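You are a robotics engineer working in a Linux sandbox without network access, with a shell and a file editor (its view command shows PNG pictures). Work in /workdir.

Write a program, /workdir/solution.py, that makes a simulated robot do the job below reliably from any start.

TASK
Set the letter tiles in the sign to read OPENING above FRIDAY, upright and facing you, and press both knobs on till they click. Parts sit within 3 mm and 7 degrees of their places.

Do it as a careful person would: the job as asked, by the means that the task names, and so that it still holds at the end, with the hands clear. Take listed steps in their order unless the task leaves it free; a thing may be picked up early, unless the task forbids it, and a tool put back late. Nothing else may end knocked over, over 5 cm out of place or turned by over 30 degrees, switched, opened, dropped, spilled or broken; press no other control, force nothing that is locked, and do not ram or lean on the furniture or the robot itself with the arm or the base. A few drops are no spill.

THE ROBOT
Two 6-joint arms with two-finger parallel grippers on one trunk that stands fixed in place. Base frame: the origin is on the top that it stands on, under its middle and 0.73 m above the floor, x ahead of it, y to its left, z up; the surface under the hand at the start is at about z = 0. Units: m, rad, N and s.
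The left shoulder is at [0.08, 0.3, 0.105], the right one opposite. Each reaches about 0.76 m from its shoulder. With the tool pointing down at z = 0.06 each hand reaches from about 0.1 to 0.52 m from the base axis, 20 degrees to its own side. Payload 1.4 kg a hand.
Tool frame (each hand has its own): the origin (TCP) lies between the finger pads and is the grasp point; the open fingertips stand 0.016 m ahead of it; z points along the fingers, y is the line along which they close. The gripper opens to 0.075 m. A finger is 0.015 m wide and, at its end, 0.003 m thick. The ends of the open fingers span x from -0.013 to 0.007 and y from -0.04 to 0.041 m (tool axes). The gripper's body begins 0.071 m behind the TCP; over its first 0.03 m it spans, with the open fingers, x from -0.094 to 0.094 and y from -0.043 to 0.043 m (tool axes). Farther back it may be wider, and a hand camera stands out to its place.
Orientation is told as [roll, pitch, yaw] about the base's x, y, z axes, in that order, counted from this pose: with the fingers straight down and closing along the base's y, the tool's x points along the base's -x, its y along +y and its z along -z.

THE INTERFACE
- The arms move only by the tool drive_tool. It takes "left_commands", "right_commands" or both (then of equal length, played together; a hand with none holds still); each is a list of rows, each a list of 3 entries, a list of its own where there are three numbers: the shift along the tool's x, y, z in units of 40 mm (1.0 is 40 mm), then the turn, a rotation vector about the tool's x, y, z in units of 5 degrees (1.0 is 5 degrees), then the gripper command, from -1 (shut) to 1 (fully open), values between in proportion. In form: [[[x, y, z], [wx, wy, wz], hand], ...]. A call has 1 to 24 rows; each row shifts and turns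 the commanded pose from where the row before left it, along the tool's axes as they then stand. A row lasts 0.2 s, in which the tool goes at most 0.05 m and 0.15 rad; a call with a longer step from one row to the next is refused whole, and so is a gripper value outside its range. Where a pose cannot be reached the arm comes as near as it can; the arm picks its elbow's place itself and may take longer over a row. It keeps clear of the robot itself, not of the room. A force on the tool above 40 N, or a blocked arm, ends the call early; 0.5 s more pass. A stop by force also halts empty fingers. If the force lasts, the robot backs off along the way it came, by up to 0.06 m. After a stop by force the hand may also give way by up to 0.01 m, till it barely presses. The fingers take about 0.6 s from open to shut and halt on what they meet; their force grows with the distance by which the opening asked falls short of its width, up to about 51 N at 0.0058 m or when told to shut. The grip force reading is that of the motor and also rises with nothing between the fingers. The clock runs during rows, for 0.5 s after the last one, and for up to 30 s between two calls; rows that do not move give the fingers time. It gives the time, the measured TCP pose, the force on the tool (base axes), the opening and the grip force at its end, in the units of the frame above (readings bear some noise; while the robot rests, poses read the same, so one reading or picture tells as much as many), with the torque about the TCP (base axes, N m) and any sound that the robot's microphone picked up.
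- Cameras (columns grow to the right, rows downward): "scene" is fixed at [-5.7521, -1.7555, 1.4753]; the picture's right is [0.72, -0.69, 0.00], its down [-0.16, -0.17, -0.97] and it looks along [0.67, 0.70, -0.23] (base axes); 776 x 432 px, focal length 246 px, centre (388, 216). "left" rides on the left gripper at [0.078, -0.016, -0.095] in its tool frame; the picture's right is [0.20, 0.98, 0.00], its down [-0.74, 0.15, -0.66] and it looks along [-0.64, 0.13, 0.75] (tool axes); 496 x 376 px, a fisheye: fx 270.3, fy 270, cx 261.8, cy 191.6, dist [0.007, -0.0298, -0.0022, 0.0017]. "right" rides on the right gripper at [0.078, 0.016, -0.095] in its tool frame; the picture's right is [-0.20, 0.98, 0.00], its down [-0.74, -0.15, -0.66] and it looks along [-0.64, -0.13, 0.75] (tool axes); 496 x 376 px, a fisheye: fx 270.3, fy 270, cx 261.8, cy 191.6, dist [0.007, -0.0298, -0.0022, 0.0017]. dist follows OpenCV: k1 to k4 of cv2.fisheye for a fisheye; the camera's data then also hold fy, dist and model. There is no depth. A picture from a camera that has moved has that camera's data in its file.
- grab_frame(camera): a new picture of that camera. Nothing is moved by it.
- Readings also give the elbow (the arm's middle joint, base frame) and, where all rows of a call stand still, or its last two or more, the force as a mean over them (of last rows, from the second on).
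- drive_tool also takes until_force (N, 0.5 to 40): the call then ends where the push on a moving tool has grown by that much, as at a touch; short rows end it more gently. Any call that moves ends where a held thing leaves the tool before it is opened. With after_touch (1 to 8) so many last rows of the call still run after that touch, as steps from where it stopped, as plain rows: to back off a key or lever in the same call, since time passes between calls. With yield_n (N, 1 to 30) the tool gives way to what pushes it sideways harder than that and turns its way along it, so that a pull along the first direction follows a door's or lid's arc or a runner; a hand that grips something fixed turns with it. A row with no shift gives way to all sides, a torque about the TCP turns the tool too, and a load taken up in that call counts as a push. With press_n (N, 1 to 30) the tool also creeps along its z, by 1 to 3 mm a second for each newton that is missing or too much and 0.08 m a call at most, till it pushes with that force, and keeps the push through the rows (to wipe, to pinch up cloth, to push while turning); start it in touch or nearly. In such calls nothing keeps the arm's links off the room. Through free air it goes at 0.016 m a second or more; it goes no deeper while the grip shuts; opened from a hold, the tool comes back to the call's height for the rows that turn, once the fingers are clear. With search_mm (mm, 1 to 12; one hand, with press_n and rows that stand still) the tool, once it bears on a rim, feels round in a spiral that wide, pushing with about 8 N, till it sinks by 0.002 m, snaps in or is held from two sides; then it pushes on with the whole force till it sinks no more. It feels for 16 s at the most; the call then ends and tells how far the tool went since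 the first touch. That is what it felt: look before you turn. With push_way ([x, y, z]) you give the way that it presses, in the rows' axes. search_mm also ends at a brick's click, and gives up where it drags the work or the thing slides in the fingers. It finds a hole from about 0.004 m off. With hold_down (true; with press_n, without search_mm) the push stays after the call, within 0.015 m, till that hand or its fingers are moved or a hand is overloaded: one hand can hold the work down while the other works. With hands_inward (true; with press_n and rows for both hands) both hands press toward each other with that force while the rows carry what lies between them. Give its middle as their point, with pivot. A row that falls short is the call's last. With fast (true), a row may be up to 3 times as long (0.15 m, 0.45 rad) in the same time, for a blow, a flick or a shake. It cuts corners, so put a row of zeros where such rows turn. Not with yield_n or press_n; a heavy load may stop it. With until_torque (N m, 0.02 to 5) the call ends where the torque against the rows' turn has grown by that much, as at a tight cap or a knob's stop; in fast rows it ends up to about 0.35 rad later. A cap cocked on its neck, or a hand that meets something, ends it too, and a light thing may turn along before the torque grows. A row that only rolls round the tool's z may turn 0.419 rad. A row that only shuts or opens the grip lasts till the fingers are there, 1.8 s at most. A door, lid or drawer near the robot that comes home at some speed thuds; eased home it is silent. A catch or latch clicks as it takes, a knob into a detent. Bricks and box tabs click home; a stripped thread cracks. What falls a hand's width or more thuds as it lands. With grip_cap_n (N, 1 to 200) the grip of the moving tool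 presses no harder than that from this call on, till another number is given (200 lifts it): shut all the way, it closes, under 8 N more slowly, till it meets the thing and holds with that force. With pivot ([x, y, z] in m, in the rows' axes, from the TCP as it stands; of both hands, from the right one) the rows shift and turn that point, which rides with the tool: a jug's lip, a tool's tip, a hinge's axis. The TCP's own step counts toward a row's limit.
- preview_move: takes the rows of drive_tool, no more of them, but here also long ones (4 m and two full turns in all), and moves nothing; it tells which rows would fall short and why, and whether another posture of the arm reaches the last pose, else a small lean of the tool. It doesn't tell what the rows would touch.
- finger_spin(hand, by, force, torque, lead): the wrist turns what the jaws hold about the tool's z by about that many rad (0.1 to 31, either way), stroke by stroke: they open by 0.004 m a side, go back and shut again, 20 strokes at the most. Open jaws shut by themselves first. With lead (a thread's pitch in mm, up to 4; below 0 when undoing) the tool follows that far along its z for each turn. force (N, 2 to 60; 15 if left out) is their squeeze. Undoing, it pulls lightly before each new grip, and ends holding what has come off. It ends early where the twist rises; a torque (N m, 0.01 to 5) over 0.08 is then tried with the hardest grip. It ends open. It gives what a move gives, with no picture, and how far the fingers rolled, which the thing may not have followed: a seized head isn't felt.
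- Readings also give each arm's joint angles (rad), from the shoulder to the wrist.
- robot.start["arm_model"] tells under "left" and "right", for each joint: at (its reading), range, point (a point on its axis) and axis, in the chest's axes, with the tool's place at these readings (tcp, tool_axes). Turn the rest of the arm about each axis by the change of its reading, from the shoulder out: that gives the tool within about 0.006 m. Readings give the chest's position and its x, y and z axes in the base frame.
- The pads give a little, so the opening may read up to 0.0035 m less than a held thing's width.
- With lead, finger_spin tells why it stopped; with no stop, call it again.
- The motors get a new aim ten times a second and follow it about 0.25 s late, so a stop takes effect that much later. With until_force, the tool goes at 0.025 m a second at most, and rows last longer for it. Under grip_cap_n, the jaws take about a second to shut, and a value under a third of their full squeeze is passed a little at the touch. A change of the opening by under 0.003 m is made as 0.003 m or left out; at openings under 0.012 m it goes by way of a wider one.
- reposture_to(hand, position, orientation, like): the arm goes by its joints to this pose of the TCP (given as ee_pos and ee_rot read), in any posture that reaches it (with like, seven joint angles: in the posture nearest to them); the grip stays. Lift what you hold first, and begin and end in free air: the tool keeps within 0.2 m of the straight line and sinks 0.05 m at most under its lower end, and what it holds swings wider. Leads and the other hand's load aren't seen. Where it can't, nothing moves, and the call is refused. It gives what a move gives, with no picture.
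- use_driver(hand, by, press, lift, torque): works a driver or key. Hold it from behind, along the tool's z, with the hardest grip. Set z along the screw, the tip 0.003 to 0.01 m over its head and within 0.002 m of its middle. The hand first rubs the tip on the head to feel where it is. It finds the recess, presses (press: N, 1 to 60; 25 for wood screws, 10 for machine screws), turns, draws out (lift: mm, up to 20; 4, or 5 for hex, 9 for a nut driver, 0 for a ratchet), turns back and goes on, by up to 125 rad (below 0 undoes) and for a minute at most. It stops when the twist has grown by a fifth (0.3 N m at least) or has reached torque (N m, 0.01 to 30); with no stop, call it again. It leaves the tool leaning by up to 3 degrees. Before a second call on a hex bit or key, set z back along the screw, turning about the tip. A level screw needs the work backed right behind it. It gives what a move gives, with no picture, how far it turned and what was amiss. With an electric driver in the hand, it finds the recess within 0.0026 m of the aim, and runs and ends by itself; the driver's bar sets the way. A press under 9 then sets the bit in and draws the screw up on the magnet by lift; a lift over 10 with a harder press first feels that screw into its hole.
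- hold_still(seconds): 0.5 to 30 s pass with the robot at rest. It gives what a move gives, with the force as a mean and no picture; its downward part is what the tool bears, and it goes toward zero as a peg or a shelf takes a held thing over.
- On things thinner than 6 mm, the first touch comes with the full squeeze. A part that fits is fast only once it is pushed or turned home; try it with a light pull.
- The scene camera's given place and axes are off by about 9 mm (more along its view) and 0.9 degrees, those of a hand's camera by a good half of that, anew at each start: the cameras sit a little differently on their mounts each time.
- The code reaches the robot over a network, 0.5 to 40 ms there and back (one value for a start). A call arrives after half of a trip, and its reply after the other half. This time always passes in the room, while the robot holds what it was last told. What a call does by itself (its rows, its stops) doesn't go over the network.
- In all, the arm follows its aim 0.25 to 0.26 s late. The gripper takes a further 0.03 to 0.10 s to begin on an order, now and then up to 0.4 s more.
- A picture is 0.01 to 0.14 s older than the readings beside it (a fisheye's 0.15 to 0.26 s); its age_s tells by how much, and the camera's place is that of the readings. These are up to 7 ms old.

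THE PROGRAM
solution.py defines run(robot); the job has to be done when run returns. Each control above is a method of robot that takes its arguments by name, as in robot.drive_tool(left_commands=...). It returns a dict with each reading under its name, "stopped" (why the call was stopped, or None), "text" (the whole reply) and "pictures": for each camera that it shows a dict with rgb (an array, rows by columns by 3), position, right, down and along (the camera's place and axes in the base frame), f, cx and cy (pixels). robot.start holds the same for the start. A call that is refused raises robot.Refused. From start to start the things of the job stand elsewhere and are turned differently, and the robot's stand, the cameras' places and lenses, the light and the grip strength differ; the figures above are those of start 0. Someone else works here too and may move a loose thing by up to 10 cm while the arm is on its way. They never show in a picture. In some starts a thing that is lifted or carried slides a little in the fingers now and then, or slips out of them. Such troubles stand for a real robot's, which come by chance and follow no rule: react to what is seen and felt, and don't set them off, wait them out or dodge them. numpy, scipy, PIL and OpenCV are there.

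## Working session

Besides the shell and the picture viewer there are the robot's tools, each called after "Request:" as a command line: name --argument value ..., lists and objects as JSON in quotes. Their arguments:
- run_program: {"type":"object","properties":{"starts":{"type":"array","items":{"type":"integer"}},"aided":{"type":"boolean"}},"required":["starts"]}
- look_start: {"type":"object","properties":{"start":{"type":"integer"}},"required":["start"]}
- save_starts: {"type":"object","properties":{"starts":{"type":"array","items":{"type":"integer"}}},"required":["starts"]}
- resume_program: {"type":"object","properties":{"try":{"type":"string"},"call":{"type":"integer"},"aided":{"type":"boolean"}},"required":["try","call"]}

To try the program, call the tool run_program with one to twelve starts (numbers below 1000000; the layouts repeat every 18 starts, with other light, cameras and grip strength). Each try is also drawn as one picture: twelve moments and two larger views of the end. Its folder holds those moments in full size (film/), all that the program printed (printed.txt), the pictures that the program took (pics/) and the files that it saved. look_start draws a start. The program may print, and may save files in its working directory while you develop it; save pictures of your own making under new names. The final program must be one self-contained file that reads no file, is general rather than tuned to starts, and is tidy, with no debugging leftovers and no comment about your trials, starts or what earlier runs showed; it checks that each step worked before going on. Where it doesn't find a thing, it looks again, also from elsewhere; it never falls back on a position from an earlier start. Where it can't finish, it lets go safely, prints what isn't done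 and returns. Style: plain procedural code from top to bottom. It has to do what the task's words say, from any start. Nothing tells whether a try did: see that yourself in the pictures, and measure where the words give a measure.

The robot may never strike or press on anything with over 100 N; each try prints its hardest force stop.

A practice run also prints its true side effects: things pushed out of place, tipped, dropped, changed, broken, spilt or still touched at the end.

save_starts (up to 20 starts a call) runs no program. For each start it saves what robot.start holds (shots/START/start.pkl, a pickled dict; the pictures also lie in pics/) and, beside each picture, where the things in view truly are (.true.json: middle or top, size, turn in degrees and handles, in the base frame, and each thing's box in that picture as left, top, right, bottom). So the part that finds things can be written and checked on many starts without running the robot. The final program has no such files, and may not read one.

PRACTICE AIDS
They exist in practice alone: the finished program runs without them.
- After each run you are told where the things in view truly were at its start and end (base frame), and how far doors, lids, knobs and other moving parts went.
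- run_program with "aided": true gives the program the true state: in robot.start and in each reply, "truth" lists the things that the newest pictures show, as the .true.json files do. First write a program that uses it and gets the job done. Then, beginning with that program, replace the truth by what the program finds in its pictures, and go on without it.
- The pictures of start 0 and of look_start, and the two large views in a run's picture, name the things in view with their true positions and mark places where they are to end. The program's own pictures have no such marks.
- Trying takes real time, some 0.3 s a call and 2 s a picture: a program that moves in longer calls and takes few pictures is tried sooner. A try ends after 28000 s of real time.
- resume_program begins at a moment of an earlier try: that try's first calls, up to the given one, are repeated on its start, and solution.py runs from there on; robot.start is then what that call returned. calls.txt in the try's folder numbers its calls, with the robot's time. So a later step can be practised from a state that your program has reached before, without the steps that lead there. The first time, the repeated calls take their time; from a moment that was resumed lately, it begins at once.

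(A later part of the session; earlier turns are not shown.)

Request:
run_program --starts '[165,166,167,168,169,170,171,172,173,174,175,176]'

```text
start 165: the program ran to its end; ended at 792 s after 472 calls; force stops 0; side effects: none; picture: runs/023_start165/film.png
truly, at the start (base frame, m): letter d tile middle [0.291, 0.331, 0.073], turned -98.0 degrees; letter n tile middle [0.283, 0.277, 0.073], turned -98.0 degrees; letter a tile middle [0.275, 0.224, 0.073], turned -98.0 degrees; letter i tile middle [0.267, 0.17, 0.073], turned -98.0 degrees; letter r tile middle [0.222, 0.341, 0.045], turned -98.0 degrees; letter g tile middle [0.214, 0.288, 0.045], turned -98.0 degrees; letter o tile middle [0.206, 0.234, 0.045], turned -98.0 degrees; letter y tile middle [0.373, -0.424, 0.073], turned -117.0 degrees; letter p tile middle [0.349, -0.472, 0.073], turned -117.0 degrees; letter i tile middle [0.301, -0.569, 0.073], turned -117.0 degrees; letter e tile middle [0.286, -0.441, 0.045], turned -117.0 degrees; letter f tile middle [0.262, -0.489, 0.045], turned -117.0 degrees; letter n tile middle [0.238, -0.538, 0.045], turned -117.0 degrees; sign knob middle [0.44, 0.229, 0.012], turned -144.0 degrees; sign knob middle [0.443, -0.408, 0.012], turned -93.0 degrees; letter s tile middle [0.325, -0.521, 0.073], turned -117.0 degrees
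truly, at the end (base frame, m): letter d tile middle [0.28, -0.126, 0.045], turned -90.0 degrees; letter n tile middle [0.34, -0.1, 0.089], turned -90.0 degrees; letter a tile middle [0.28, -0.176, 0.045], turned -90.0 degrees; letter i tile middle [0.28, -0.075, 0.045], turned -90.0 degrees; letter r tile middle [0.28, -0.025, 0.045], turned -90.0 degrees; letter g tile middle [0.34, -0.249, 0.089], turned -90.0 degrees; letter o tile middle [0.34, 0.05, 0.089], turned -90.0 degrees; letter y tile middle [0.28, -0.226, 0.045], turned -90.0 degrees; letter p tile middle [0.34, 0.0, 0.089], turned -90.0 degrees; letter i tile middle [0.34, -0.151, 0.089], turned -90.0 degrees; letter e tile middle [0.34, -0.051, 0.089], turned -90.0 degrees; letter f tile middle [0.28, 0.025, 0.045], turned -90.0 degrees; letter n tile middle [0.34, -0.2, 0.089], turned -90.0 degrees; sign knob middle [0.34, 0.092, 0.123], turned 40.0 degrees; sign knob middle [0.34, -0.292, 0.123], turned 141.0 degrees; letter s tile middle [0.325, -0.521, 0.073], turned -117.0 degrees
The sign is set and both knobs have clicked.
calls 472 real 1337 cpu 107

start 166: the program ran to its end; ended at 1000 s after 648 calls; force stops 0; side effects: none; picture: runs/023_start166/film.png
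truly, at the start (base frame, m): letter d tile middle [0.349, 0.382, 0.073], turned -54.0 degrees; letter n tile middle [0.38, 0.338, 0.073], turned -54.0 degrees; letter a tile middle [0.412, 0.294, 0.073], turned -54.0 degrees; letter i tile middle [0.439, 0.247, 0.073], turned -54.0 degrees; letter r tile middle [0.292, 0.341, 0.045], turned -54.0 degrees; letter g tile middle [0.324, 0.297, 0.045], turned -54.0 degrees; letter o tile middle [0.355, 0.253, 0.045], turned -54.0 degrees; letter y tile middle [0.436, -0.403, 0.073], turned -85.0 degrees; letter p tile middle [0.44, -0.457, 0.073], turned -85.0 degrees; letter i tile middle [0.449, -0.564, 0.073], turned -85.0 degrees; letter e tile middle [0.37, -0.463, 0.045], turned -85.0 degrees; letter f tile middle [0.375, -0.516, 0.045], turned -85.0 degrees; letter n tile middle [0.379, -0.57, 0.045], turned -85.0 degrees; sign knob middle [0.212, 0.0, 0.012], turned -75.0 degrees; sign knob middle [0.298, -0.262, 0.024], turned -33.0 degrees; tile holder middle [0.368, 0.295, 0.026], turned -54.0 degrees
truly, at the end (base frame, m): letter d tile middle [0.28, -0.126, 0.045], turned -90.0 degrees; letter n tile middle [0.34, -0.101, 0.089], turned -90.0 degrees; letter a tile middle [0.28, -0.176, 0.045], turned -90.0 degrees; letter i tile middle [0.28, -0.075, 0.045], turned -90.0 degrees; letter r tile middle [0.28, -0.026, 0.045], turned -90.0 degrees; letter g tile middle [0.34, -0.25, 0.089], turned -90.0 degrees; letter o tile middle [0.34, 0.051, 0.089], turned -90.0 degrees; letter y tile middle [0.28, -0.226, 0.045], turned -90.0 degrees; letter p tile middle [0.34, -0.001, 0.089], turned -90.0 degrees; letter i tile middle [0.34, -0.15, 0.089], turned -90.0 degrees; letter e tile middle [0.34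, -0.05, 0.089], turned -90.0 degrees; letter f tile middle [0.28, 0.026, 0.045], turned -89.0 degrees; letter n tile middle [0.34, -0.201, 0.089], turned -90.0 degrees; sign knob middle [0.34, 0.092, 0.123], turned 32.0 degrees; sign knob middle [0.34, -0.292, 0.123], turned -150.0 degrees; letter s tile middle [0.446, -0.51, 0.073], turned -86.0 degrees
The sign is set and both knobs have clicked.
calls 648 real 1699 cpu 117

start 167: the program ran to its end; ended at 905 s after 569 calls; force stops 0; side effects: none; picture: runs/023_start167/film.png
truly, at the start (base frame, m): letter d tile middle [0.274, 0.311, 0.073], turned -105.0 degrees; letter n tile middle [0.26, 0.259, 0.073], turned -105.0 degrees; letter a tile middle [0.246, 0.207, 0.073], turned -105.0 degrees; letter i tile middle [0.232, 0.155, 0.073], turned -105.0 degrees; letter r tile middle [0.207, 0.329, 0.045], turned -105.0 degrees; letter g tile middle [0.193, 0.277, 0.045], turned -105.0 degrees; letter o tile middle [0.178, 0.225, 0.045], turned -105.0 degrees; letter y tile middle [0.324, -0.368, 0.073], turned -76.0 degrees; letter i tile middle [0.364, -0.525, 0.073], turned -76.0 degrees; letter e tile middle [0.27, -0.437, 0.045], turned -76.0 degrees; letter f tile middle [0.283, -0.49, 0.045], turned -76.0 degrees; letter n tile middle [0.296, -0.542, 0.045], turned -76.0 degrees; sign knob middle [0.375, -0.611, 0.012], turned -100.0 degrees; tile holder middle [0.219, 0.242, 0.026], turned -105.0 degrees; letter s tile middle [0.351, -0.473, 0.073], turned -77.0 degrees; tile holder middle [0.31, -0.455, 0.026], turned -76.0 degrees
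truly, at the end (base frame, m): letter d tile middle [0.28, -0.125, 0.045], turned -89.0 degrees; letter n tile middle [0.34, -0.1, 0.089], turned -89.0 degrees; letter a tile middle [0.28, -0.176, 0.045], turned -89.0 degrees; letter i tile middle [0.28, -0.076, 0.045], turned -90.0 degrees; letter r tile middle [0.28, -0.026, 0.045], turned -90.0 degrees; letter g tile middle [0.34, -0.25, 0.089], turned -90.0 degrees; letter o tile middle [0.34, 0.05, 0.089], turned -90.0 degrees; letter y tile middle [0.28, -0.225, 0.045], turned -90.0 degrees; letter p tile middle [0.34, -0.001, 0.089], turned -90.0 degrees; letter i tile middle [0.34, -0.151, 0.089], turned -90.0 degrees; letter e tile middle [0.34, -0.051, 0.089], turned -90.0 degrees; letter f tile middle [0.28, 0.025, 0.045], turned -90.0 degrees; letter n tile middle [0.34, -0.2, 0.089], turned -90.0 degrees; sign knob middle [0.34, 0.092, 0.123], turned 146.0 degrees; sign knob middle [0.34, -0.292, 0.123], turned 47.0 degrees; letter s tile middle [0.352, -0.473, 0.073], turned -78.0 degrees
The sign is set and both knobs have clicked.
calls 569 real 1563 cpu 137

start 168: the program ran to its end; ended at 907 s after 563 calls; force stops 0; side effects: none; picture: runs/023_start168/film.png
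truly, at the start (base frame, m): letter a tile middle [0.283, 0.552, 0.073], turned -94.0 degrees; letter i tile middle [0.279, 0.498, 0.073], turned -94.0 degrees; letter y tile middle [0.481, -0.127, 0.073], turned -125.0 degrees; letter p tile middle [0.45, -0.171, 0.073], turned -125.0 degrees; letter i tile middle [0.387, -0.259, 0.073], turned -125.0 degrees; letter e tile middle [0.392, -0.131, 0.045], turned -125.0 degrees; letter f tile middle [0.361, -0.175, 0.045], turned -125.0 degrees; letter n tile middle [0.33, -0.219, 0.045], turned -125.0 degrees; sign knob middle [0.414, 0.401, 0.012], turned 21.0 degrees; sign knob middle [0.417, 0.173, 0.012], turned 41.0 degrees; letter s tile middle [0.418, -0.215, 0.073], turned -125.0 degrees; tile holder middle [0.405, -0.173, 0.026], turned -125.0 degrees; sign drawing middle [0.571, 0.499, 0.133], turned -97.0 degrees; letter carton middle [0.65, -0.2, 0.04], turned -84.0 degrees; tile holder middle [0.25, 0.582, 0.026], turned -94.0 degrees
truly, at the end (base frame, m): letter d tile middle [0.28, 0.175, 0.045], turned -90.0 degrees; letter n tile middle [0.34, 0.201, 0.089], turned -90.0 degrees; letter a tile middle [0.28, 0.126, 0.045], turned -91.0 degrees; letter i tile middle [0.28, 0.224, 0.045], turned -90.0 degrees; letter r tile middle [0.28, 0.274, 0.045], turned -90.0 degrees; letter g tile middle [0.34, 0.051, 0.089], turned -90.0 degrees; letter o tile middle [0.34, 0.349, 0.089], turned -90.0 degrees; letter y tile middle [0.28, 0.074, 0.045], turned -90.0 degrees; letter p tile middle [0.34, 0.299, 0.089], turned -90.0 degrees; letter i tile middle [0.34, 0.15, 0.089], turned -90.0 degrees; letter e tile middle [0.34, 0.25, 0.089], turned -90.0 degrees; letter f tile middle [0.28, 0.325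, 0.045], turned -90.0 degrees; letter n tile middle [0.34, 0.099, 0.089], turned -90.0 degrees; sign knob middle [0.34, 0.008, 0.123], turned 139.0 degrees; sign knob middle [0.34, 0.392, 0.123], turned 138.0 degrees; tile holder middle [0.251, 0.582, 0.026], turned -94.0 degrees
truly, parts that move: cream mailer left inner wall turns from 90 (shut) to 0 (open) degrees: 0 at the start, 0 to 0 on the way, 0 at the end; cream mailer left wall top turns from 90 (shut) to 0 (open) degrees: 0 at the start, 0 to 0 on the way, 0 at the end
The sign is set and both knobs have clicked.
calls 563 real 1517 cpu 115

start 169: the program ran to its end; ended at 949 s after 571 calls; force stops 0; side effects: none; picture: runs/023_start169/film.png
truly, at the start (base frame, m): letter d tile middle [0.439, 0.353, 0.073], turned -87.0 degrees; letter n tile middle [0.441, 0.299, 0.073], turned -87.0 degrees; letter a tile middle [0.444, 0.247, 0.073], turned -87.0 degrees; letter i tile middle [0.446, 0.192, 0.073], turned -87.0 degrees; letter r tile middle [0.369, 0.35, 0.045], turned -87.0 degrees; letter g tile middle [0.371, 0.296, 0.045], turned -87.0 degrees; letter o tile middle [0.374, 0.242, 0.045], turned -87.0 degrees; letter y tile middle [0.287, -0.417, 0.073], turned -93.0 degrees; letter p tile middle [0.285, -0.471, 0.073], turned -93.0 degrees; letter i tile middle [0.28, -0.579, 0.073], turned -93.0 degrees; letter e tile middle [0.215, -0.468, 0.045], turned -93.0 degrees; letter f tile middle [0.213, -0.522, 0.045], turned -93.0 degrees; letter n tile middle [0.21, -0.576, 0.045], turned -93.0 degrees; sign knob middle [0.332, 0.143, 0.012], turned 147.0 degrees; sign knob middle [0.401, -0.241, 0.012], turned -25.0 degrees; tile holder middle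 [0.408, 0.271, 0.026], turned -87.0 degrees
truly, at the end (base frame, m): letter d tile middle [0.28, -0.126, 0.045], turned -90.0 degrees; letter n tile middle [0.34, -0.101, 0.089], turned -90.0 degrees; letter a tile middle [0.28, -0.176, 0.045], turned -90.0 degrees; letter i tile middle [0.28, -0.076, 0.045], turned -90.0 degrees; letter r tile middle [0.28, -0.026, 0.045], turned -90.0 degrees; letter g tile middle [0.34, -0.251, 0.089], turned -91.0 degrees; letter o tile middle [0.34, 0.049, 0.089], turned -90.0 degrees; letter y tile middle [0.28, -0.224, 0.045], turned -90.0 degrees; letter p tile middle [0.34, -0.001, 0.089], turned -90.0 degrees; letter i tile middle [0.34, -0.15, 0.089], turned -90.0 degrees; letter e tile middle [0.34, -0.05, 0.089], turned -90.0 degrees; letter f tile middle [0.28, 0.024, 0.045], turned -90.0 degrees; letter n tile middle [0.34, -0.2, 0.089], turned -90.0 degrees; sign knob middle [0.34, -0.292, 0.123], turned 53.0 degrees; sign knob middle [0.34, 0.092, 0.123], turned 151.0 degrees; letter s tile middle [0.283, -0.525, 0.073], turned -93.0 degrees
The sign is set and both knobs have clicked.
calls 571 real 1571 cpu 119

start 170: the program ran to its end; ended at 737 s after 470 calls; force stops 0; side effects: none; picture: runs/023_start170/film.png
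truly, at the start (base frame, m): letter d tile middle [0.295, 0.146, 0.073], turned -120.0 degrees; letter n tile middle [0.267, 0.099, 0.073], turned -120.0 degrees; letter a tile middle [0.24, 0.053, 0.073], turned -120.0 degrees; letter i tile middle [0.213, 0.006, 0.073], turned -120.0 degrees; letter r tile middle [0.234, 0.181, 0.045], turned -120.0 degrees; letter g tile middle [0.207, 0.135, 0.045], turned -120.0 degrees; letter o tile middle [0.18, 0.088, 0.045], turned -120.0 degrees; letter y tile middle [0.342, -0.473, 0.073], turned -101.0 degrees; letter p tile middle [0.332, -0.526, 0.073], turned -101.0 degrees; letter i tile middle [0.31, -0.631, 0.073], turned -101.0 degrees; letter e tile middle [0.263, -0.512, 0.045], turned -101.0 degrees; letter f tile middle [0.252, -0.565, 0.045], turned -101.0 degrees; letter n tile middle [0.242, -0.618, 0.045], turned -101.0 degrees; sign knob middle [0.338, 0.294, 0.012], turned -133.0 degrees; sign knob middle [0.352, -0.641, 0.012], turned -84.0 degrees; sign drawing middle [0.542, 0.146, 0.133], turned -97.0 degrees
truly, at the end (base frame, m): letter d tile middle [0.28, -0.224, 0.045], turned -91.0 degrees; letter n tile middle [0.34, -0.2, 0.089], turned -90.0 degrees; letter a tile middle [0.28, -0.274, 0.045], turned -90.0 degrees; letter i tile middle [0.28, -0.175, 0.045], turned -90.0 degrees; letter r tile middle [0.28, -0.125, 0.045], turned -90.0 degrees; letter g tile middle [0.34, -0.349, 0.089], turned -90.0 degrees; letter o tile middle [0.34, -0.05, 0.089], turned -90.0 degrees; letter y tile middle [0.28, -0.324, 0.045], turned -90.0 degrees; letter p tile middle [0.34, -0.099, 0.089], turned -90.0 degrees; letter i tile middle [0.34, -0.251, 0.089], turned -90.0 degrees; letter e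 tile middle [0.34, -0.151, 0.089], turned -90.0 degrees; letter f tile middle [0.28, -0.076, 0.045], turned -90.0 degrees; letter n tile middle [0.34, -0.3, 0.089], turned -90.0 degrees; sign knob middle [0.34, -0.008, 0.123], turned 25.0 degrees; sign knob middle [0.34, -0.392, 0.123], turned -2.0 degrees; letter s tile middle [0.322, -0.579, 0.073], turned -101.0 degrees
The sign is set and both knobs have clicked.
calls 470 real 1305 cpu 105

start 171: the program ran to its end; ended at 2849 s after 1214 calls; force stops 0; side effects: none; picture: runs/023_start171/film.png
truly, at the start (base frame, m): letter d tile middle [0.407, 0.202, 0.073], turned -108.0 degrees; letter n tile middle [0.39, 0.151, 0.073], turned -108.0 degrees; letter a tile middle [0.374, 0.099, 0.073], turned -108.0 degrees; letter i tile middle [0.357, 0.048, 0.073], turned -108.0 degrees; letter r tile middle [0.341, 0.224, 0.045], turned -108.0 degrees; letter g tile middle [0.324, 0.172, 0.045], turned -108.0 degrees; letter o tile middle [0.307, 0.121, 0.045], turned -108.0 degrees; letter y tile middle [0.394, -0.501, 0.073], turned -119.0 degrees; letter p tile middle [0.367, -0.548, 0.073], turned -119.0 degrees; letter i tile middle [0.315, -0.642, 0.073], turned -119.0 degrees; letter e tile middle [0.306, -0.514, 0.045], turned -119.0 degrees; letter f tile middle [0.28, -0.561, 0.045], turned -119.0 degrees; sign knob middle [0.377, -0.319, 0.012], turned 20.0 degrees; tile holder middle [0.349, 0.136, 0.026], turned -108.0 degrees; sign drawing middle [0.584, 0.084, 0.133], turned -89.0 degrees; tile holder middle [0.324, -0.554, 0.026], turned -119.0 degrees
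truly, at the end (base frame, m): letter d tile middle [0.28, -0.226, 0.045], turned -90.0 degrees; letter n tile middle [0.34, -0.201, 0.089], turned -90.0 degrees; letter a tile middle [0.28, -0.274, 0.045], turned -90.0 degrees; letter i tile middle [0.34, -0.25, 0.089], turned -90.0 degrees; letter r tile middle [0.28, -0.126, 0.045], turned -89.0 degrees; letter g tile middle [0.34, -0.349, 0.089], turned -90.0 degrees; letter o tile middle [0.34, -0.05, 0.089], turned -90.0 degrees; letter y tile middle [0.28, -0.324, 0.045], turned -90.0 degrees; letter p tile middle [0.34, -0.101, 0.089], turned -90.0 degrees; letter i tile middle [0.28, -0.175, 0.045], turned -90.0 degrees; letter e tile middle [0.34, -0.15, 0.089], turned -90.0 degrees; letter f tile middle [0.28, -0.076, 0.045], turned -90.0 degrees; letter n tile middle [0.34, -0.3, 0.089], turned -89.0 degrees; letter s tile middle [0.341, -0.595, 0.073], turned -119.0 degrees; tile holder middle [0.324, -0.555, 0.026], turned -119.0 degrees; tile holder middle [0.351, 0.135, 0.026], turned -109.0 degrees
Not done: the first knob is not pressed on; the second knob is not pressed on
calls 1214 real 3573 cpu 330

start 172: the program ran to its end; ended at 928 s after 579 calls; force stops 0; side effects: none; picture: runs/023_start172/film.png
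truly, at the start (base frame, m): letter d tile middle [0.318, 0.28, 0.073], turned -127.0 degrees; letter n tile middle [0.285, 0.237, 0.073], turned -127.0 degrees; letter a tile middle [0.253, 0.194, 0.073], turned -127.0 degrees; letter i tile middle [0.22, 0.151, 0.073], turned -127.0 degrees; letter r tile middle [0.262, 0.322, 0.045], turned -127.0 degrees; letter g tile middle [0.23, 0.279, 0.045], turned -127.0 degrees; letter o tile middle [0.197, 0.236, 0.045], turned -127.0 degrees; letter y tile middle [0.261, -0.458, 0.073], turned -70.0 degrees; letter p tile middle [0.279, -0.509, 0.073], turned -70.0 degrees; letter i tile middle [0.316, -0.61, 0.073], turned -70.0 degrees; letter e tile middle [0.214, -0.533, 0.045], turned -70.0 degrees; letter f tile middle [0.232, -0.583, 0.045], turned -70.0 degrees; letter n tile middle [0.25, -0.634, 0.045], turned -70.0 degrees; sign knob middle [0.429, 0.025, 0.012], turned 14.0 degrees; sign knob middle [0.398, -0.255, 0.012], turned 114.0 degrees; tile holder middle [0.241, 0.236, 0.026], turned -127.0 degrees
truly, at the end (base frame, m): letter d tile middle [0.28, -0.176, 0.045], turned -90.0 degrees; letter n tile middle [0.34, -0.151, 0.089], turned -90.0 degrees; letter a tile middle [0.28, -0.224, 0.045], turned -91.0 degrees; letter i tile middle [0.28, -0.126, 0.045], turned -90.0 degrees; letter r tile middle [0.28, -0.075, 0.045], turned -90.0 degrees; letter g tile middle [0.34, -0.301, 0.089], turned -90.0 degrees; letter o tile middle [0.34, -0.001, 0.089], turned -90.0 degrees; letter y tile middle [0.28, -0.275, 0.045], turned -90.0 degrees; letter p tile middle [0.34, -0.051, 0.089], turned -91.0 degrees; letter i tile middle [0.34, -0.201, 0.089], turned -90.0 degrees; letter e tile middle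 [0.34, -0.101, 0.089], turned -90.0 degrees; letter f tile middle [0.28, -0.026, 0.045], turned -90.0 degrees; letter n tile middle [0.34, -0.249, 0.089], turned -90.0 degrees; sign knob middle [0.34, -0.342, 0.123], turned 42.0 degrees; sign knob middle [0.34, 0.042, 0.123], turned -39.0 degrees; letter s tile middle [0.298, -0.559, 0.073], turned -70.0 degrees
The sign is set and both knobs have clicked.
calls 579 real 1605 cpu 115

start 173: the program ran to its end; ended at 799 s after 483 calls; force stops 0; side effects: none; picture: runs/023_start173/film.png
truly, at the start (base frame, m): letter d tile middle [0.479, 0.297, 0.073], turned -104.0 degrees; letter n tile middle [0.466, 0.245, 0.073], turned -104.0 degrees; letter a tile middle [0.453, 0.192, 0.073], turned -104.0 degrees; letter i tile middle [0.44, 0.14, 0.073], turned -104.0 degrees; letter r tile middle [0.411, 0.314, 0.045], turned -104.0 degrees; letter g tile middle [0.398, 0.261, 0.045], turned -104.0 degrees; letter o tile middle [0.385, 0.209, 0.045], turned -104.0 degrees; letter y tile middle [0.471, -0.253, 0.073], turned -83.0 degrees; letter p tile middle [0.477, -0.307, 0.073], turned -83.0 degrees; letter i tile middle [0.489, -0.414, 0.073], turned -83.0 degrees; letter e tile middle [0.407, -0.315, 0.045], turned -83.0 degrees; letter n tile middle [0.42, -0.422, 0.045], turned -83.0 degrees; sign knob middle [0.416, 0.039, 0.012], turned 5.0 degrees; sign knob middle [0.428, -0.579, 0.012], turned -161.0 degrees; tile holder middle [0.425, 0.227, 0.026], turned -104.0 degrees; sign drawing middle [0.64, 0.256, 0.133], turned -90.0 degrees
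truly, at the end (base frame, m): letter d tile middle [0.28, -0.126, 0.045], turned -90.0 degrees; letter n tile middle [0.34, -0.1, 0.089], turned -90.0 degrees; letter a tile middle [0.28, -0.176, 0.045], turned -90.0 degrees; letter i tile middle [0.28, -0.076, 0.045], turned -90.0 degrees; letter r tile middle [0.28, -0.025, 0.045], turned -90.0 degrees; letter g tile middle [0.34, -0.25, 0.089], turned -90.0 degrees; letter o tile middle [0.34, 0.049, 0.089], turned -90.0 degrees; letter y tile middle [0.28, -0.225, 0.045], turned -90.0 degrees; letter p tile middle [0.34, 0.0, 0.089], turned -90.0 degrees; letter i tile middle [0.34, -0.15, 0.089], turned -90.0 degrees; letter e tile middle [0.34, -0.051, 0.089], turned -90.0 degrees; letter f tile middle [0.28, 0.025, 0.045], turned -90.0 degrees; letter n tile middle [0.34, -0.2, 0.089], turned -90.0 degrees; sign knob middle [0.34, -0.292, 0.123], turned 130.0 degrees; sign knob middle [0.34, 0.092, 0.123], turned 173.0 degrees; letter s tile middle [0.484, -0.36, 0.073], turned -83.0 degrees
The sign is set and both knobs have clicked.
calls 483 real 1357 cpu 107

start 174: the program ran to its end; ended at 864 s after 515 calls; force stops 0; side effects: none; picture: runs/023_start174/film.png
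truly, at the start (base frame, m): letter d tile middle [0.381, 0.195, 0.073], turned -111.0 degrees; letter n tile middle [0.362, 0.144, 0.073], turned -111.0 degrees; letter a tile middle [0.342, 0.094, 0.073], turned -111.0 degrees; letter i tile middle [0.323, 0.043, 0.073], turned -111.0 degrees; letter r tile middle [0.316, 0.22, 0.045], turned -111.0 degrees; letter g tile middle [0.296, 0.169, 0.045], turned -111.0 degrees; letter o tile middle [0.277, 0.119, 0.045], turned -111.0 degrees; letter y tile middle [0.214, -0.452, 0.073], turned -88.0 degrees; letter p tile middle [0.216, -0.506, 0.073], turned -88.0 degrees; letter i tile middle [0.219, -0.614, 0.073], turned -88.0 degrees; letter e tile middle [0.146, -0.508, 0.045], turned -88.0 degrees; letter f tile middle [0.147, -0.562, 0.045], turned -88.0 degrees; letter n tile middle [0.149, -0.616, 0.045], turned -88.0 degrees; sign knob middle [0.213, 0.315, 0.012], turned 16.0 degrees; sign knob middle [0.324, -0.438, 0.012], turned 101.0 degrees; sign drawing middle [0.538, 0.148, 0.133], turned -94.0 degrees
truly, at the end (base frame, m): letter d tile middle [0.18, -0.226, 0.045], turned -90.0 degrees; letter n tile middle [0.24, -0.199, 0.089], turned -90.0 degrees; letter a tile middle [0.18, -0.275, 0.045], turned -90.0 degrees; letter i tile middle [0.18, -0.176, 0.045], turned -90.0 degrees; letter r tile middle [0.18, -0.126, 0.045], turned -89.0 degrees; letter g tile middle [0.24, -0.35, 0.089], turned -90.0 degrees; letter o tile middle [0.24, -0.05, 0.089], turned -90.0 degrees; letter y tile middle [0.18, -0.325, 0.045], turned -90.0 degrees; letter p tile middle [0.24, -0.1, 0.089], turned -90.0 degrees; letter i tile middle [0.24, -0.25, 0.089], turned -90.0 degrees; letter e tile middle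 [0.24, -0.151, 0.089], turned -90.0 degrees; letter f tile middle [0.18, -0.075, 0.045], turned -90.0 degrees; letter n tile middle [0.24, -0.3, 0.089], turned -90.0 degrees; sign knob middle [0.24, -0.392, 0.123], turned 21.0 degrees; sign knob middle [0.24, -0.008, 0.123], turned 164.0 degrees; letter s tile middle [0.219, -0.56, 0.073], turned -89.0 degrees
The sign is set and both knobs have clicked.
calls 515 real 1452 cpu 107

start 175: the program ran to its end; ended at 971 s after 547 calls; force stops 0; side effects: none; picture: runs/023_start175/film.png
truly, at the start (base frame, m): letter d tile middle [0.342, 0.227, 0.073], turned -108.0 degrees; letter n tile middle [0.325, 0.176, 0.073], turned -108.0 degrees; letter a tile middle [0.309, 0.125, 0.073], turned -108.0 degrees; letter i tile middle [0.292, 0.073, 0.073], turned -108.0 degrees; letter r tile middle [0.275, 0.249, 0.045], turned -108.0 degrees; letter g tile middle [0.259, 0.197, 0.045], turned -108.0 degrees; letter o tile middle [0.242, 0.146, 0.045], turned -108.0 degrees; letter y tile middle [0.503, -0.467, 0.073], turned -100.0 degrees; letter p tile middle [0.494, -0.52, 0.073], turned -100.0 degrees; letter i tile middle [0.475, -0.627, 0.073], turned -100.0 degrees; letter e tile middle [0.425, -0.508, 0.045], turned -100.0 degrees; letter f tile middle [0.415, -0.561, 0.045], turned -100.0 degrees; letter n tile middle [0.406, -0.614, 0.045], turned -100.0 degrees; sign knob middle [0.311, -0.296, 0.024], turned -21.0 degrees; tile holder middle [0.284, 0.161, 0.026], turned -108.0 degrees; sign drawing middle [0.538, 0.124, 0.133], turned -90.0 degrees
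truly, at the end (base frame, m): letter d tile middle [0.28, -0.226, 0.045], turned -90.0 degrees; letter n tile middle [0.34, -0.2, 0.089], turned -90.0 degrees; letter a tile middle [0.28, -0.274, 0.045], turned -91.0 degrees; letter i tile middle [0.28, -0.176, 0.045], turned -90.0 degrees; letter r tile middle [0.28, -0.125, 0.045], turned -90.0 degrees; letter g tile middle [0.34, -0.349, 0.089], turned -90.0 degrees; letter o tile middle [0.34, -0.051, 0.089], turned -90.0 degrees; letter y tile middle [0.28, -0.325, 0.045], turned -90.0 degrees; letter p tile middle [0.34, -0.1, 0.089], turned -90.0 degrees; letter i tile middle [0.34, -0.251, 0.089], turned -90.0 degrees; letter e tile middle [0.34, -0.15, 0.089], turned -90.0 degrees; letter f tile middle [0.28, -0.076, 0.045], turned -90.0 degrees; letter n tile middle [0.34, -0.299, 0.089], turned -90.0 degrees; sign knob middle [0.34, -0.008, 0.123], turned 132.0 degrees; sign knob middle [0.311, -0.296, 0.024], turned -21.0 degrees; letter s tile middle [0.485, -0.573, 0.073], turned -100.0 degrees
Not done: the second knob is not pressed on
calls 547 real 1627 cpu 143

start 176: the program ran to its end; ended at 691 s after 405 calls; force stops 0; side effects: none; picture: runs/023_start176/film.png
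truly, at the start (base frame, m): letter d tile middle [0.466, 0.42, 0.073], turned -87.0 degrees; letter n tile middle [0.468, 0.366, 0.073], turned -87.0 degrees; letter a tile middle [0.471, 0.312, 0.073], turned -87.0 degrees; letter i tile middle [0.473, 0.258, 0.073], turned -87.0 degrees; letter r tile middle [0.396, 0.417, 0.045], turned -87.0 degrees; letter g tile middle [0.398, 0.363, 0.045], turned -87.0 degrees; letter o tile middle [0.401, 0.309, 0.045], turned -87.0 degrees; letter y tile middle [0.525, -0.218, 0.073], turned -110.0 degrees; letter p tile middle [0.506, -0.268, 0.073], turned -110.0 degrees; letter i tile middle [0.469, -0.37, 0.073], turned -110.0 degrees; letter e tile middle [0.44, -0.244, 0.045], turned -110.0 degrees; letter f tile middle [0.422, -0.295, 0.045], turned -110.0 degrees; letter n tile middle [0.403, -0.345, 0.045], turned -110.0 degrees; sign knob middle [0.367, 0.218, 0.012], turned -82.0 degrees; letter s tile middle [0.487, -0.319, 0.073], turned -110.0 degrees; tile holder middle [0.434, 0.337, 0.026], turned -87.0 degrees
truly, at the end (base frame, m): letter d tile middle [0.28, -0.026, 0.045], turned -90.0 degrees; letter n tile middle [0.34, 0.0, 0.089], turned -90.0 degrees; letter a tile middle [0.28, -0.076, 0.045], turned -90.0 degrees; letter i tile middle [0.28, 0.025, 0.045], turned -90.0 degrees; letter r tile middle [0.28, 0.076, 0.045], turned -90.0 degrees; letter g tile middle [0.34, -0.149, 0.089], turned -90.0 degrees; letter o tile middle [0.34, 0.15, 0.089], turned -90.0 degrees; letter y tile middle [0.28, -0.125, 0.045], turned -90.0 degrees; letter p tile middle [0.34, 0.099, 0.089], turned -90.0 degrees; letter i tile middle [0.34, -0.049, 0.089], turned -90.0 degrees; letter e tile middle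 [0.34, 0.049, 0.089], turned -90.0 degrees; letter f tile middle [0.28, 0.125, 0.045], turned -90.0 degrees; letter n tile middle [0.34, -0.1, 0.089], turned -90.0 degrees; sign knob middle [0.34, -0.192, 0.123], turned 138.0 degrees; sign knob middle [0.34, 0.192, 0.123], turned 145.0 degrees; tile holder middle [0.435, 0.338, 0.026], turned -88.0 degrees
The sign is set and both knobs have clicked.
calls 405 real 1209 cpu 103
```

```bash
cd /workdir; cat runs/023_start171/printed.txt | cut -c1-200 | head -90; echo ------; cat runs/023_start175/printed.txt | cut -c1-200 | tail -40
```

```text
Not done: the first knob is not pressed on; the second knob is not pressed on
calls 1214 real 3573 cpu 330
------
Not done: the second knob is not pressed on
calls 547 real 1627 cpu 143
```

```bash
cd /workdir; for s in 165 166 167 168 169 170 172 173 174 176; do echo == $s; grep -E "trying anew|blocked|Not done|straight|wrist stop" runs/023_start$s/log.txt | cut -c1-160; done; cat dev/harness.py; cat dev/rv.py; cat dev/st.py
```

```text
== 165
 173   blocked 16.47 0.00
 178   blocked 16.65 0.00
== 166
 223 wrist stop right [-41.6 44.9 37.6 83.1 82.9 43.4] [-0.5 0.8 -0.4 4.1 -0.7 -0.9]
 266 PRINT tile A does not pass its neighbours; trying anew
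 280   blocked 28.52 8.00
 288   blocked 28.52 8.00
 296   blocked 28.95 8.00
 304   blocked 28.82 8.00
 312   blocked 31.33 8.00
 320   blocked 28.26 8.00
 325 wrist stop left [65.4 59.2 20.7 79.0 82.7 -22.8] [0.0 1.6 0.8 2.5 1.7 -0.5]
 329   blocked 19.70 8.00
 339   blocked 16.51 8.00
 372 PRINT tile N does not pass its neighbours; trying anew
 383   blocked 15.23 0.00
 534 PRINT the second knob slipped out of the right hand; trying anew
== 167
 441   blocked 14.48 0.00
== 168
 151   blocked 14.45 0.00
 217   blocked 21.87 4.17
 237 wrist stop right [59.3 46.7 23.6 76.5 82.3 -28.1] [0.5 3.3 -5.7 3.0 0.6 0.5]
 504 PRINT the left arm was stopped: left hand out of reach, approached as far as the arm can: row 1 (row 1: the arm would meet the robot's body; short by 0.007
== 169
 241   blocked 15.10 0.00
 266   blocked 16.87 0.00
== 170
 214   blocked 13.09 0.00
 281   blocked 14.43 0.00
== 172
  56 PRINT the first knob slipped out of the right hand; trying anew
 155   blocked 15.05 0.00
 444   blocked 13.75 0.00
 471   blocked 13.60 0.00
== 173
  79   blocked 9.90 0.00
  85   blocked 10.23 0.00
 106   blocked 14.80 0.00
 110   blocked 15.12 0.00
 211   blocked 15.21 0.00
 256   blocked 13.55 0.00
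 340   blocked 14.63 0.00
 348   blocked 14.28 0.00
 356   blocked 17.92 0.22
 362   blocked 14.69 0.22
 366   blocked 14.72 0.22
 440 PRINT the second knob lies otherwise than thought; trying anew
== 174
== 176
  84 wrist stop left [56.2 52.5 22.8 77.2 74.7 -32.2] [0.5 3.6 -6.5 3.8 0.9 0.4]
"""Runs dev/main.py with logging."""
import sys,pickle,time,traceback,copy,importlib
sys.path.insert(0,'/workdir/dev')
import numpy as np, cv2
import main
np.set_printoptions(suppress=True,precision=1,linewidth=200,floatmode='fixed')
def fmt(a):
    if isinstance(a,(float,np.floating)): return f'{a:.2f}'
    if isinstance(a,(list,np.ndarray)): return '['+' '.join(f'{v:.1f}' if abs(np.asarray(a)).max()>1.0 else f'{v:.2f}' for v in np.ravel(a))+']'
    return str(a)
class Wrap:
    def __init__(s,robot):
        s.r=robot; s.start=robot.start; s.Refused=robot.Refused; s.n=0; s.f=open('calls.pkl','wb'); s.truth=None
        pickle.dump(('start',{},{k:v for k,v in robot.start.items() if k!='pictures'}),s.f)
    def __getattr__(s,name):
        def call(**k):
            s.n+=1; t0=time.time()
            try: r=getattr(s.r,name)(**k)
            except s.Refused as e:
                pickle.dump((name,k,('refused',str(e))),s.f); main.note('REFUSED',name,str(e)[:300]); raise
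            q={a:b for a,b in r.items() if a!='pictures'}; q['real']=time.time()-t0
            if name=='grab_frame':
                q['png']=cv2.imencode('.png',np.asarray(r['pictures'][k['camera']]['rgb']))[1]; s.truth=r.get('truth')
            elif r.get('stopped') or 'leant' in r['text'] or any('out of reach' in a or 'sound' in a or 'heard' in a for a in r): main.note('REPLY',r.get('stopped'),[(a,r[a]) for a in r if 'out of reach' in a or 'sound' in a or 'heard' in a].__repr__())
            pickle.dump((name,k,q),s.f); s.f.flush()
            return r
        return call
def install(robot,job=None):
    log=open('log.txt','w'); looks=open('looks.pkl','wb')
    def note(*a):
        log.write(f'{robot.n:4d} '+' '.join(map(fmt,a))+'\n'); log.flush()
    def say(*a):
        note('PRINT',*a)
        if 'Not done' in a[0] or 'is set' in a[0]: print(*a)
    main.note=note; main.print=say
    look0=main.look
    def look(hand,*a):
        pic=look0(hand,*a); W=main.W
        pickle.dump(dict(n=robot.n,hand=hand,q=pic.q,lag=pic.lag,opening=pic.opening,state=W.state,cov=W.cov.astype(np.float32),mount=W.mount,found=set(W.found),camera=pic.camera,truth=robot.truth,
            fits={k:(v.M,v.good,v.strain,v.count,v.agrees,v.info) for k,v in pic.fits.items() if v},
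            parts=[(p.name,p.shape is main.TILE,p.where,getattr(p,'seat',None) and p.seat.name,p.pose.copy()) for p in W.parts]),looks); looks.flush()
        return pic
    main.look=look
    t=time.time()
    try: (job or main.run)(robot)
    except Exception:
        tb=traceback.format_exc(); note(tb); print(tb[-700:])
    print('calls',robot.n,'real',round(time.time()-t),'cpu',round(time.process_time()))
def run(robot,job=None): install(Wrap(robot),job)
"""Review a live run."""
from off import *
import glob
def load_run(run):
    d=glob.glob(f'/workdir/runs/{run}*')[0]
    def allof(f):
        out=[]; f=open(f,'rb')
        while True:
            try: out.append(pickle.load(f))
            except Exception: return out
    return allof(d+'/calls.pkl'),{l['n']:l for l in allof(d+'/looks.pkl')}
def image_of(calls,n): return cv2.imdecode(calls[n][2]['png'],1)[::-1,::-1].copy()
_pal={}
def pic_of(calls,looks,n):
    l=looks[n]; make_seats(); W.wrist_stop={h:math.inf for h in SIDE}
    if id(calls) not in _pal:
        first=min(looks)
        _pal[id(calls)]={h:make_palette([image_of(calls,k) for k in range(first) if calls[k][0]=='grab_frame' and calls[k][1]['camera']==h]) for h in SIDE}
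    W.palette=_pal[id(calls)]
    W.state,W.cov,W.mount,W.found=l['state'].copy(),l['cov'].astype(float),l['mount'],set(l['found'])
    W.posture={h:l['q'] for h in SIDE}
    seats={s.name:s for s in W.seats+W.posts}
    W.parts=[Record(name=a,shape=TILE if t else KNOB,where=w,seat=seats.get(s),pose=p.copy(),slant=0.0,wedged=False) for a,t,w,s,p in l['parts']]
    pic=Record(hand=l['hand'],image=image_of(calls,n),q=l['q'],lag=l['lag'],opening=l['opening'],gripper=hand_shape(l['opening']),camera=l['camera'],n=n)
    develop(pic); return pic
def label(im,t):
    cv2.putText(im,str(t),(5,18),0,0.6,(0,255,255),2); return im
def overlay(pic,scale=1):
    th=scenery(pic); return label(draw(pic,th[1:],scale,th[:1]),pic.n)
if __name__=='__main__':
    calls,looks=load_run(sys.argv[1]); ims=[]
    mode=sys.argv[3] if len(sys.argv)>3 else 'o'
    for n in eval(sys.argv[2]):
        if n not in looks: ims.append(label(image_of(calls,n)[...,::-1].copy(),n)); continue
        pic=pic_of(calls,looks,n)
        if 'r' in mode: ims.append(label((255*(pic.image[...,::-1]/255.)**0.8).astype(np.uint8),n))
        if 'o' in mode: ims.append(overlay(pic))
        if 'c' in mode: ims.append(classes(pic))
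    cols=3 if len(ims)!=4 else 2
    while len(ims)%cols: ims.append(ims[0]*0)
    cv2.imwrite('/tmp/v.png',np.vstack([np.hstack(ims[i:i+cols]) for i in range(0,len(ims),cols)]))
"""Restore planning state from a run's look."""
from rv import *
def restore(run,n):
    calls,looks=load_run(run); n=max(k for k in looks if k<=n)
    pic=pic_of(calls,looks,n); W.costs={}; W.misses=[]
    rep=[c[2] for c in calls[:n+1] if isinstance(c[2],dict) and 'left_joint angles' in c[2]][-1]
    W.q={h:np.delete(rep[h+'_joint angles'],2) for h in SIDE}; W.opening={h:rep[h+'_opening'] for h in SIDE}; W.grip=dict(W.opening)
    W.command={h:W.q[h].copy() for h in SIDE}
    W.table=np.ones((len(GRID_X),len(GRID_Y)))
    for p in W.parts: p.failed=[]; p.gripped=p.pose; p.letter=p.name[-1] if p.name.startswith('tile') else None
    W.knobs=[p for p in W.parts if p.shape is KNOB]; W.tiles=[p for p in W.parts if p.shape is TILE]
    return calls,looks,pic
def parked(): W.q={h:HOME.copy() for h in SIDE}
def plan_view(marks=(),k=700):
    im=np.full((int(0.8*k),int(1.7*k),3),255,np.uint8)
    def px(p): return (int((0.85-p[1])*k),int((0.72-p[0])*k))
    for T,h in table_blocks():
        pts=carry(T,np.array([(a,b,c) for a in(-1,1) for b in(-1,1) for c in(-1,1)])*h)
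        cv2.polylines(im,[cv2.convexHull(np.int32([px(p) for p in pts]))],True,(0,0,0),1)
    for p,c in marks: cv2.circle(im,px(p),3,c,-1)
    return im
```

```bash
cd /workdir; grep -nE "PRINT|costs|loose|mounted|gripped" runs/023_start171/log.txt | cut -c1-190 | head -90
```

```text
8:  36 loose the first knob 72 0.86 0.41 0.98 41 0.99 [238.8 -120.1 10.6] [0.69 -0.71 0.11]
9:  36 loose the second knob 18 0.40 0.23 0.76 41 0.51 [225.5 -808.5 12.0] [-0.99 0.00 0.10]
33:  42 loose the second knob 18 0.40 0.23 0.76 41 0.51 [225.5 -808.5 12.0] [-0.99 0.00 0.10]
36:  44 loose the second knob 0
39:  46 loose the second knob 0
42:  48 loose the second knob 0
46:  51 loose the second knob 0
50:  54 loose the second knob 0
53:  56 loose the second knob 9 0.54 0.08 0.30 43 0.50 [377.2 -797.1 14.3] [-0.01 0.99 0.10]
57:  59 loose the second knob 9 0.62 0.11 0.35 79 0.92 [198.0 448.2 13.1] [0.52 0.85 0.10]
60:  62 loose the second knob 0
64:  65 loose the second knob 0
68:  69 loose the second knob 0
71:  72 loose the second knob 0
75:  75 loose the second knob 0
76:  75 loose the second knob 0
77:  75 loose the second knob 0
78:  75 loose the second knob 0
79:  75 loose the second knob 0
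80:  75 loose the second knob 0
81:  75 loose the second knob 0
82:  75 loose the second knob 0
83:  75 loose the second knob 0
84:  75 loose the second knob 0
85:  75 loose the second knob 0
86:  75 loose the second knob 0
87:  75 loose the second knob 0
88:  75 loose the second knob 0
89:  75 loose the second knob 0
90:  75 loose the second knob 0
91:  75 loose the second knob 0
92:  75 loose the second knob 0
93:  75 loose the second knob 0
94:  75 loose the second knob 0
95:  75 loose the second knob 0
96:  75 loose the second knob 0
97:  75 loose the second knob 0
98:  75 loose the second knob 0
99:  75 loose the second knob 0
100:  75 loose the second knob 0
101:  75 loose the second knob 0
102:  75 loose the second knob 0
103:  75 PRINT the second knob is not found; trying anew
105:  76 PRINT the first knob: to a better place with the right hand
109:  79 loose the first knob 10 0.85 0.24 0.99 98 0.13 [237.4 -120.8 13.4] [0.69 -0.71 0.10]
112:  81 loose the first knob 10 0.87 0.19 0.88 100 0.07 [238.3 -120.4 13.2] [0.67 -0.73 0.11]
118:  84 loose the first knob 10 0.84 0.18 0.91 110 0.14 [239.4 -121.0 13.5] [0.68 -0.72 0.10]
125:  88 gripped 24.50
137:  98 loose the first knob 10 0.86 0.26 1.00 89 0.53 [174.5 94.9 14.8] [-0.72 -0.68 0.10]
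138:  98 PRINT tile O: from left 2.3 to sign 1.1 with the right hand
175: 117 PRINT tile P: from right 1.2 to sign 1.2 with the right hand
209: 135 PRINT tile N: from right 2.3 to sign 1.6 with the right hand
244: 154 PRINT tile Y: from right 1.1 to sign 2.6 with the right hand
283: 174 PRINT tile F: from right 2.2 to sign 2.1 with the right hand
318: 194 PRINT tile E: from right 2.1 to sign 1.3 with the right hand
356: 214 PRINT tile N: from left 1.2 to sign 1.4 with the right hand
396: 235 PRINT tile I: from right 1.4 to sign 2.3 with the right hand
435: 256 PRINT tile D: from left 1.1 to left 2.3 with the left hand
476: 278 PRINT tile I: from left 1.4 to sign 1.5 with the right hand
513: 298 PRINT tile D: from left 2.3 to sign 2.4 with the right hand
551: 318 PRINT tile G: from left 2.2 to sign 2.2 with the left hand
589: 339 PRINT tile G: from sign 2.2 to sign 1.7 with the right hand
625: 360 PRINT tile A: from left 1.3 to sign 2.5 with the right hand
663: 380 PRINT tile R: from left 2.1 to sign 2.2 with the left hand
733: 406 loose the second knob 0
737: 409 loose the second knob 0
740: 412 loose the second knob 9 0.53 0.07 0.24 71 0.30 [238.4 481.8 12.7] [-0.70 -0.71 0.10]
744: 415 loose the second knob 0
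747: 417 loose the second knob 0
750: 420 loose the second knob 0
753: 423 loose the second knob 0
756: 426 loose the second knob 0
759: 428 loose the second knob 0
763: 431 loose the second knob 0
766: 433 loose the second knob 0
770: 436 loose the second knob 18 0.43 0.15 0.55 73 2.38 [268.2 -804.9 10.4] [0.97 0.24 0.11]
774: 439 loose the second knob 0
775: 439 loose the second knob 0
776: 439 loose the second knob 0
777: 439 loose the second knob 0
778: 439 loose the second knob 0
779: 439 loose the second knob 0
780: 439 loose the second knob 0
781: 439 loose the second knob 0
782: 439 loose the second knob 0
783: 439 loose the second knob 0
784: 439 loose the second knob 0
785: 439 loose the second knob 0
786: 439 loose the second knob 0
787: 439 loose the second knob 0
```

```bash
cd /workdir; grep -nE "PRINT|costs|loose|mounted|gripped" runs/023_start175/log.txt | cut -c1-190 | head -90
```

```text
8:  36 loose the first knob 72 0.87 0.32 1.00 34 1.45 [382.5 -171.1 12.6] [-0.62 0.77 0.11]
9:  36 loose the second knob 72 0.83 0.37 0.98 62 0.83 [306.5 -300.0 23.4] [-0.36 -0.93 0.10]
40:  44 PRINT the first knob: to a better place with the right hand
44:  46 loose the first knob 10 0.90 0.41 1.00 89 0.13 [383.4 -170.4 11.6] [-0.63 0.77 0.11]
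47:  48 loose the first knob 10 0.90 0.38 1.00 109 0.19 [383.2 -170.3 12.3] [-0.62 0.77 0.12]
53:  51 loose the first knob 10 0.89 0.40 1.00 117 0.24 [383.3 -170.1 13.8] [-0.62 0.77 0.14]
55:  52 gripped 24.40
67:  63 loose the first knob 10 0.91 0.32 0.99 92 0.07 [146.2 -552.7 16.8] [-0.67 -0.72 0.18]
68:  63 PRINT the second knob: to a better place with the right hand
72:  65 loose the second knob 10 0.76 0.21 0.88 91 1.83 [301.5 -298.4 28.2] [-0.42 -0.90 0.11]
75:  67 loose the second knob 10 0.75 0.17 0.66 68 0.10 [301.1 -297.8 27.2] [-0.35 -0.93 0.11]
81:  70 loose the second knob 10 0.73 0.10 0.62 50 0.34 [311.2 -299.2 23.3] [-0.70 -0.70 0.10]
82:  70 PRINT the second knob lies otherwise than thought; trying anew
84:  71 PRINT tile O: from left 2.3 to sign 1.1 with the right hand
117:  88 PRINT tile P: from right 1.2 to sign 1.2 with the right hand
155: 108 PRINT tile F: from right 2.2 to sign 2.4 with the right hand
192: 128 PRINT tile F: from sign 2.4 to sign 2.1 with the right hand
225: 146 PRINT tile N: from right 2.3 to sign 1.6 with the right hand
266: 169 PRINT tile Y: from right 1.1 to sign 2.6 with the right hand
312: 191 PRINT tile I: from right 1.4 to sign 1.5 with the right hand
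350: 211 PRINT tile N: from left 1.2 to sign 1.4 with the right hand
388: 232 PRINT tile D: from left 1.1 to left 2.3 with the left hand
423: 251 PRINT tile I: from left 1.4 to sign 2.3 with the right hand
459: 270 PRINT tile E: from right 2.1 to sign 1.3 with the right hand
517: 298 PRINT tile D: from left 2.3 to sign 2.4 with the right hand
551: 317 PRINT tile G: from left 2.2 to sign 2.2 with the left hand
588: 337 PRINT tile G: from sign 2.2 to sign 1.7 with the right hand
644: 366 PRINT tile A: from left 1.3 to sign 2.5 with the right hand
682: 386 PRINT tile R: from left 2.1 to sign 2.2 with the left hand
762: 415 costs 0.02 inf
763: 415 PRINT the first knob: to the left post with the right hand
766: 418 loose the first knob 10 0.92 0.32 0.98 81 0.15 [146.6 -554.9 11.7] [-0.67 -0.74 0.11]
769: 420 loose the first knob 10 0.91 0.32 0.98 95 0.09 [145.9 -553.5 11.2] [-0.68 -0.73 0.11]
775: 423 loose the first knob 10 0.90 0.34 0.99 112 0.46 [146.3 -552.9 10.4] [-0.67 -0.73 0.11]
781: 426 gripped 24.40
807: 442 mounted [0.3 1.7 1.0] 1.00 74 0.31 0.88
815: 448 costs inf inf
816: 448 PRINT there is no way to take the second knob; trying anew
817: 448 loose the second knob 0
821: 451 loose the second knob 0
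824: 453 loose the second knob 9 0.86 0.38 0.87 63 1.19 [304.0 -298.5 22.6] [-0.37 -0.92 0.10]
825: 453 costs inf inf
826: 453 PRINT there is no way to take the second knob; trying anew
828: 454 loose the second knob 0
831: 456 loose the second knob 0
834: 458 loose the second knob 0
837: 460 loose the second knob 27 0.56 0.10 0.21 48 0.19 [335.5 -800.3 13.4] [0.02 0.99 0.10]
840: 462 loose the second knob 9 0.78 0.23 0.98 47 1.48 [303.8 -299.1 24.1] [-0.37 -0.92 0.10]
841: 462 costs inf inf
842: 462 PRINT there is no way to take the second knob; trying anew
844: 463 loose the second knob 0
847: 465 loose the second knob 0
850: 467 loose the second knob 0
853: 469 loose the second knob 9 0.48 0.04 0.10 42 0.05 [259.2 -819.1 12.0] [-0.01 0.99 0.10]
856: 471 loose the second knob 9 0.86 0.33 0.89 64 0.86 [304.5 -299.8 22.9] [-0.35 -0.93 0.10]
857: 471 costs inf inf
858: 471 PRINT there is no way to take the second knob; trying anew
860: 472 loose the second knob 0
863: 475 loose the second knob 0
866: 477 loose the second knob 9 0.85 0.38 0.91 67 1.28 [304.4 -298.5 22.2] [-0.36 -0.93 0.10]
867: 477 costs inf inf
868: 477 PRINT there is no way to take the second knob; trying anew
870: 478 loose the second knob 0
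873: 480 loose the second knob 0
876: 482 loose the second knob 0
879: 484 loose the second knob 36 0.54 0.10 0.23 48 0.52 [337.7 -799.7 14.3] [-0.00 0.99 0.10]
882: 486 loose the second knob 9 0.79 0.24 1.00 46 1.31 [303.7 -298.6 23.6] [-0.40 -0.91 0.11]
883: 486 costs inf inf
884: 486 PRINT there is no way to take the second knob; trying anew
886: 487 loose the second knob 0
889: 489 loose the second knob 0
892: 491 loose the second knob 0
895: 494 loose the second knob 0
898: 496 loose the second knob 9 0.83 0.37 0.94 63 0.94 [303.9 -299.7 22.9] [-0.35 -0.93 0.10]
899: 496 costs inf inf
900: 496 PRINT there is no way to take the second knob; trying anew
902: 497 loose the second knob 0
905: 500 loose the second knob 0
908: 502 loose the second knob 0
911: 504 loose the second knob 36 0.55 0.11 0.19 48 0.50 [336.8 -800.9 13.8] [-0.00 0.99 0.10]
914: 506 loose the second knob 9 0.79 0.22 0.98 47 1.39 [303.5 -298.8 24.0] [-0.39 -0.91 0.10]
915: 506 costs inf inf
916: 506 PRINT there is no way to take the second knob; trying anew
918: 507 loose the second knob 0
921: 509 loose the second knob 0
924: 511 loose the second knob 0
927: 514 loose the second knob 0
930: 516 loose the second knob 9 0.85 0.36 0.94 63 0.88 [304.2 -299.1 23.2] [-0.35 -0.93 0.10]
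931: 516 costs inf inf
932: 516 PRINT there is no way to take the second knob; trying anew
```

```bash
cd /workdir; grep -nE "PRINT" runs/023_start171/log.txt | cut -c1-190 | tail -32; cd dev; python3 rv.py 023_start175 "[65,67,70]" ro; cp /tmp/v.png /tmp/v175.png; ls ../runs/023_start171
```

```text
435: 256 PRINT tile D: from left 1.1 to left 2.3 with the left hand
476: 278 PRINT tile I: from left 1.4 to sign 1.5 with the right hand
513: 298 PRINT tile D: from left 2.3 to sign 2.4 with the right hand
551: 318 PRINT tile G: from left 2.2 to sign 2.2 with the left hand
589: 339 PRINT tile G: from sign 2.2 to sign 1.7 with the right hand
625: 360 PRINT tile A: from left 1.3 to sign 2.5 with the right hand
663: 380 PRINT tile R: from left 2.1 to sign 2.2 with the left hand
802: 439 PRINT the second knob is not found; trying anew
871: 470 PRINT the second knob is not found; trying anew
941: 502 PRINT the second knob is not found; trying anew
1011: 534 PRINT the second knob is not found; trying anew
1082: 568 PRINT the second knob is not found; trying anew
1152: 601 PRINT the second knob is not found; trying anew
1222: 634 PRINT the second knob is not found; trying anew
1293: 669 PRINT the second knob is not found; trying anew
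1363: 701 PRINT the second knob is not found; trying anew
1433: 734 PRINT the second knob is not found; trying anew
1504: 768 PRINT the second knob is not found; trying anew
1576: 803 PRINT the second knob is not found; trying anew
1645: 835 PRINT the second knob is not found; trying anew
1715: 868 PRINT the second knob is not found; trying anew
1788: 903 PRINT the second knob is not found; trying anew
1857: 935 PRINT the second knob is not found; trying anew
1928: 969 PRINT the second knob is not found; trying anew
1998:1002 PRINT the second knob is not found; trying anew
2068:1035 PRINT the second knob is not found; trying anew
2140:1070 PRINT the second knob is not found; trying anew
2211:1105 PRINT the second knob is not found; trying anew
2281:1138 PRINT the second knob is not found; trying anew
2351:1171 PRINT the second knob is not found; trying anew
2424:1206 PRINT the second knob is not found; trying anew
2469:1214 PRINT Not done: the first knob is not pressed on; the second knob is not pressed on
calls.pkl
calls.txt
film
film.png
log.txt
looks.pkl
pics
printed.txt
solution.py
```

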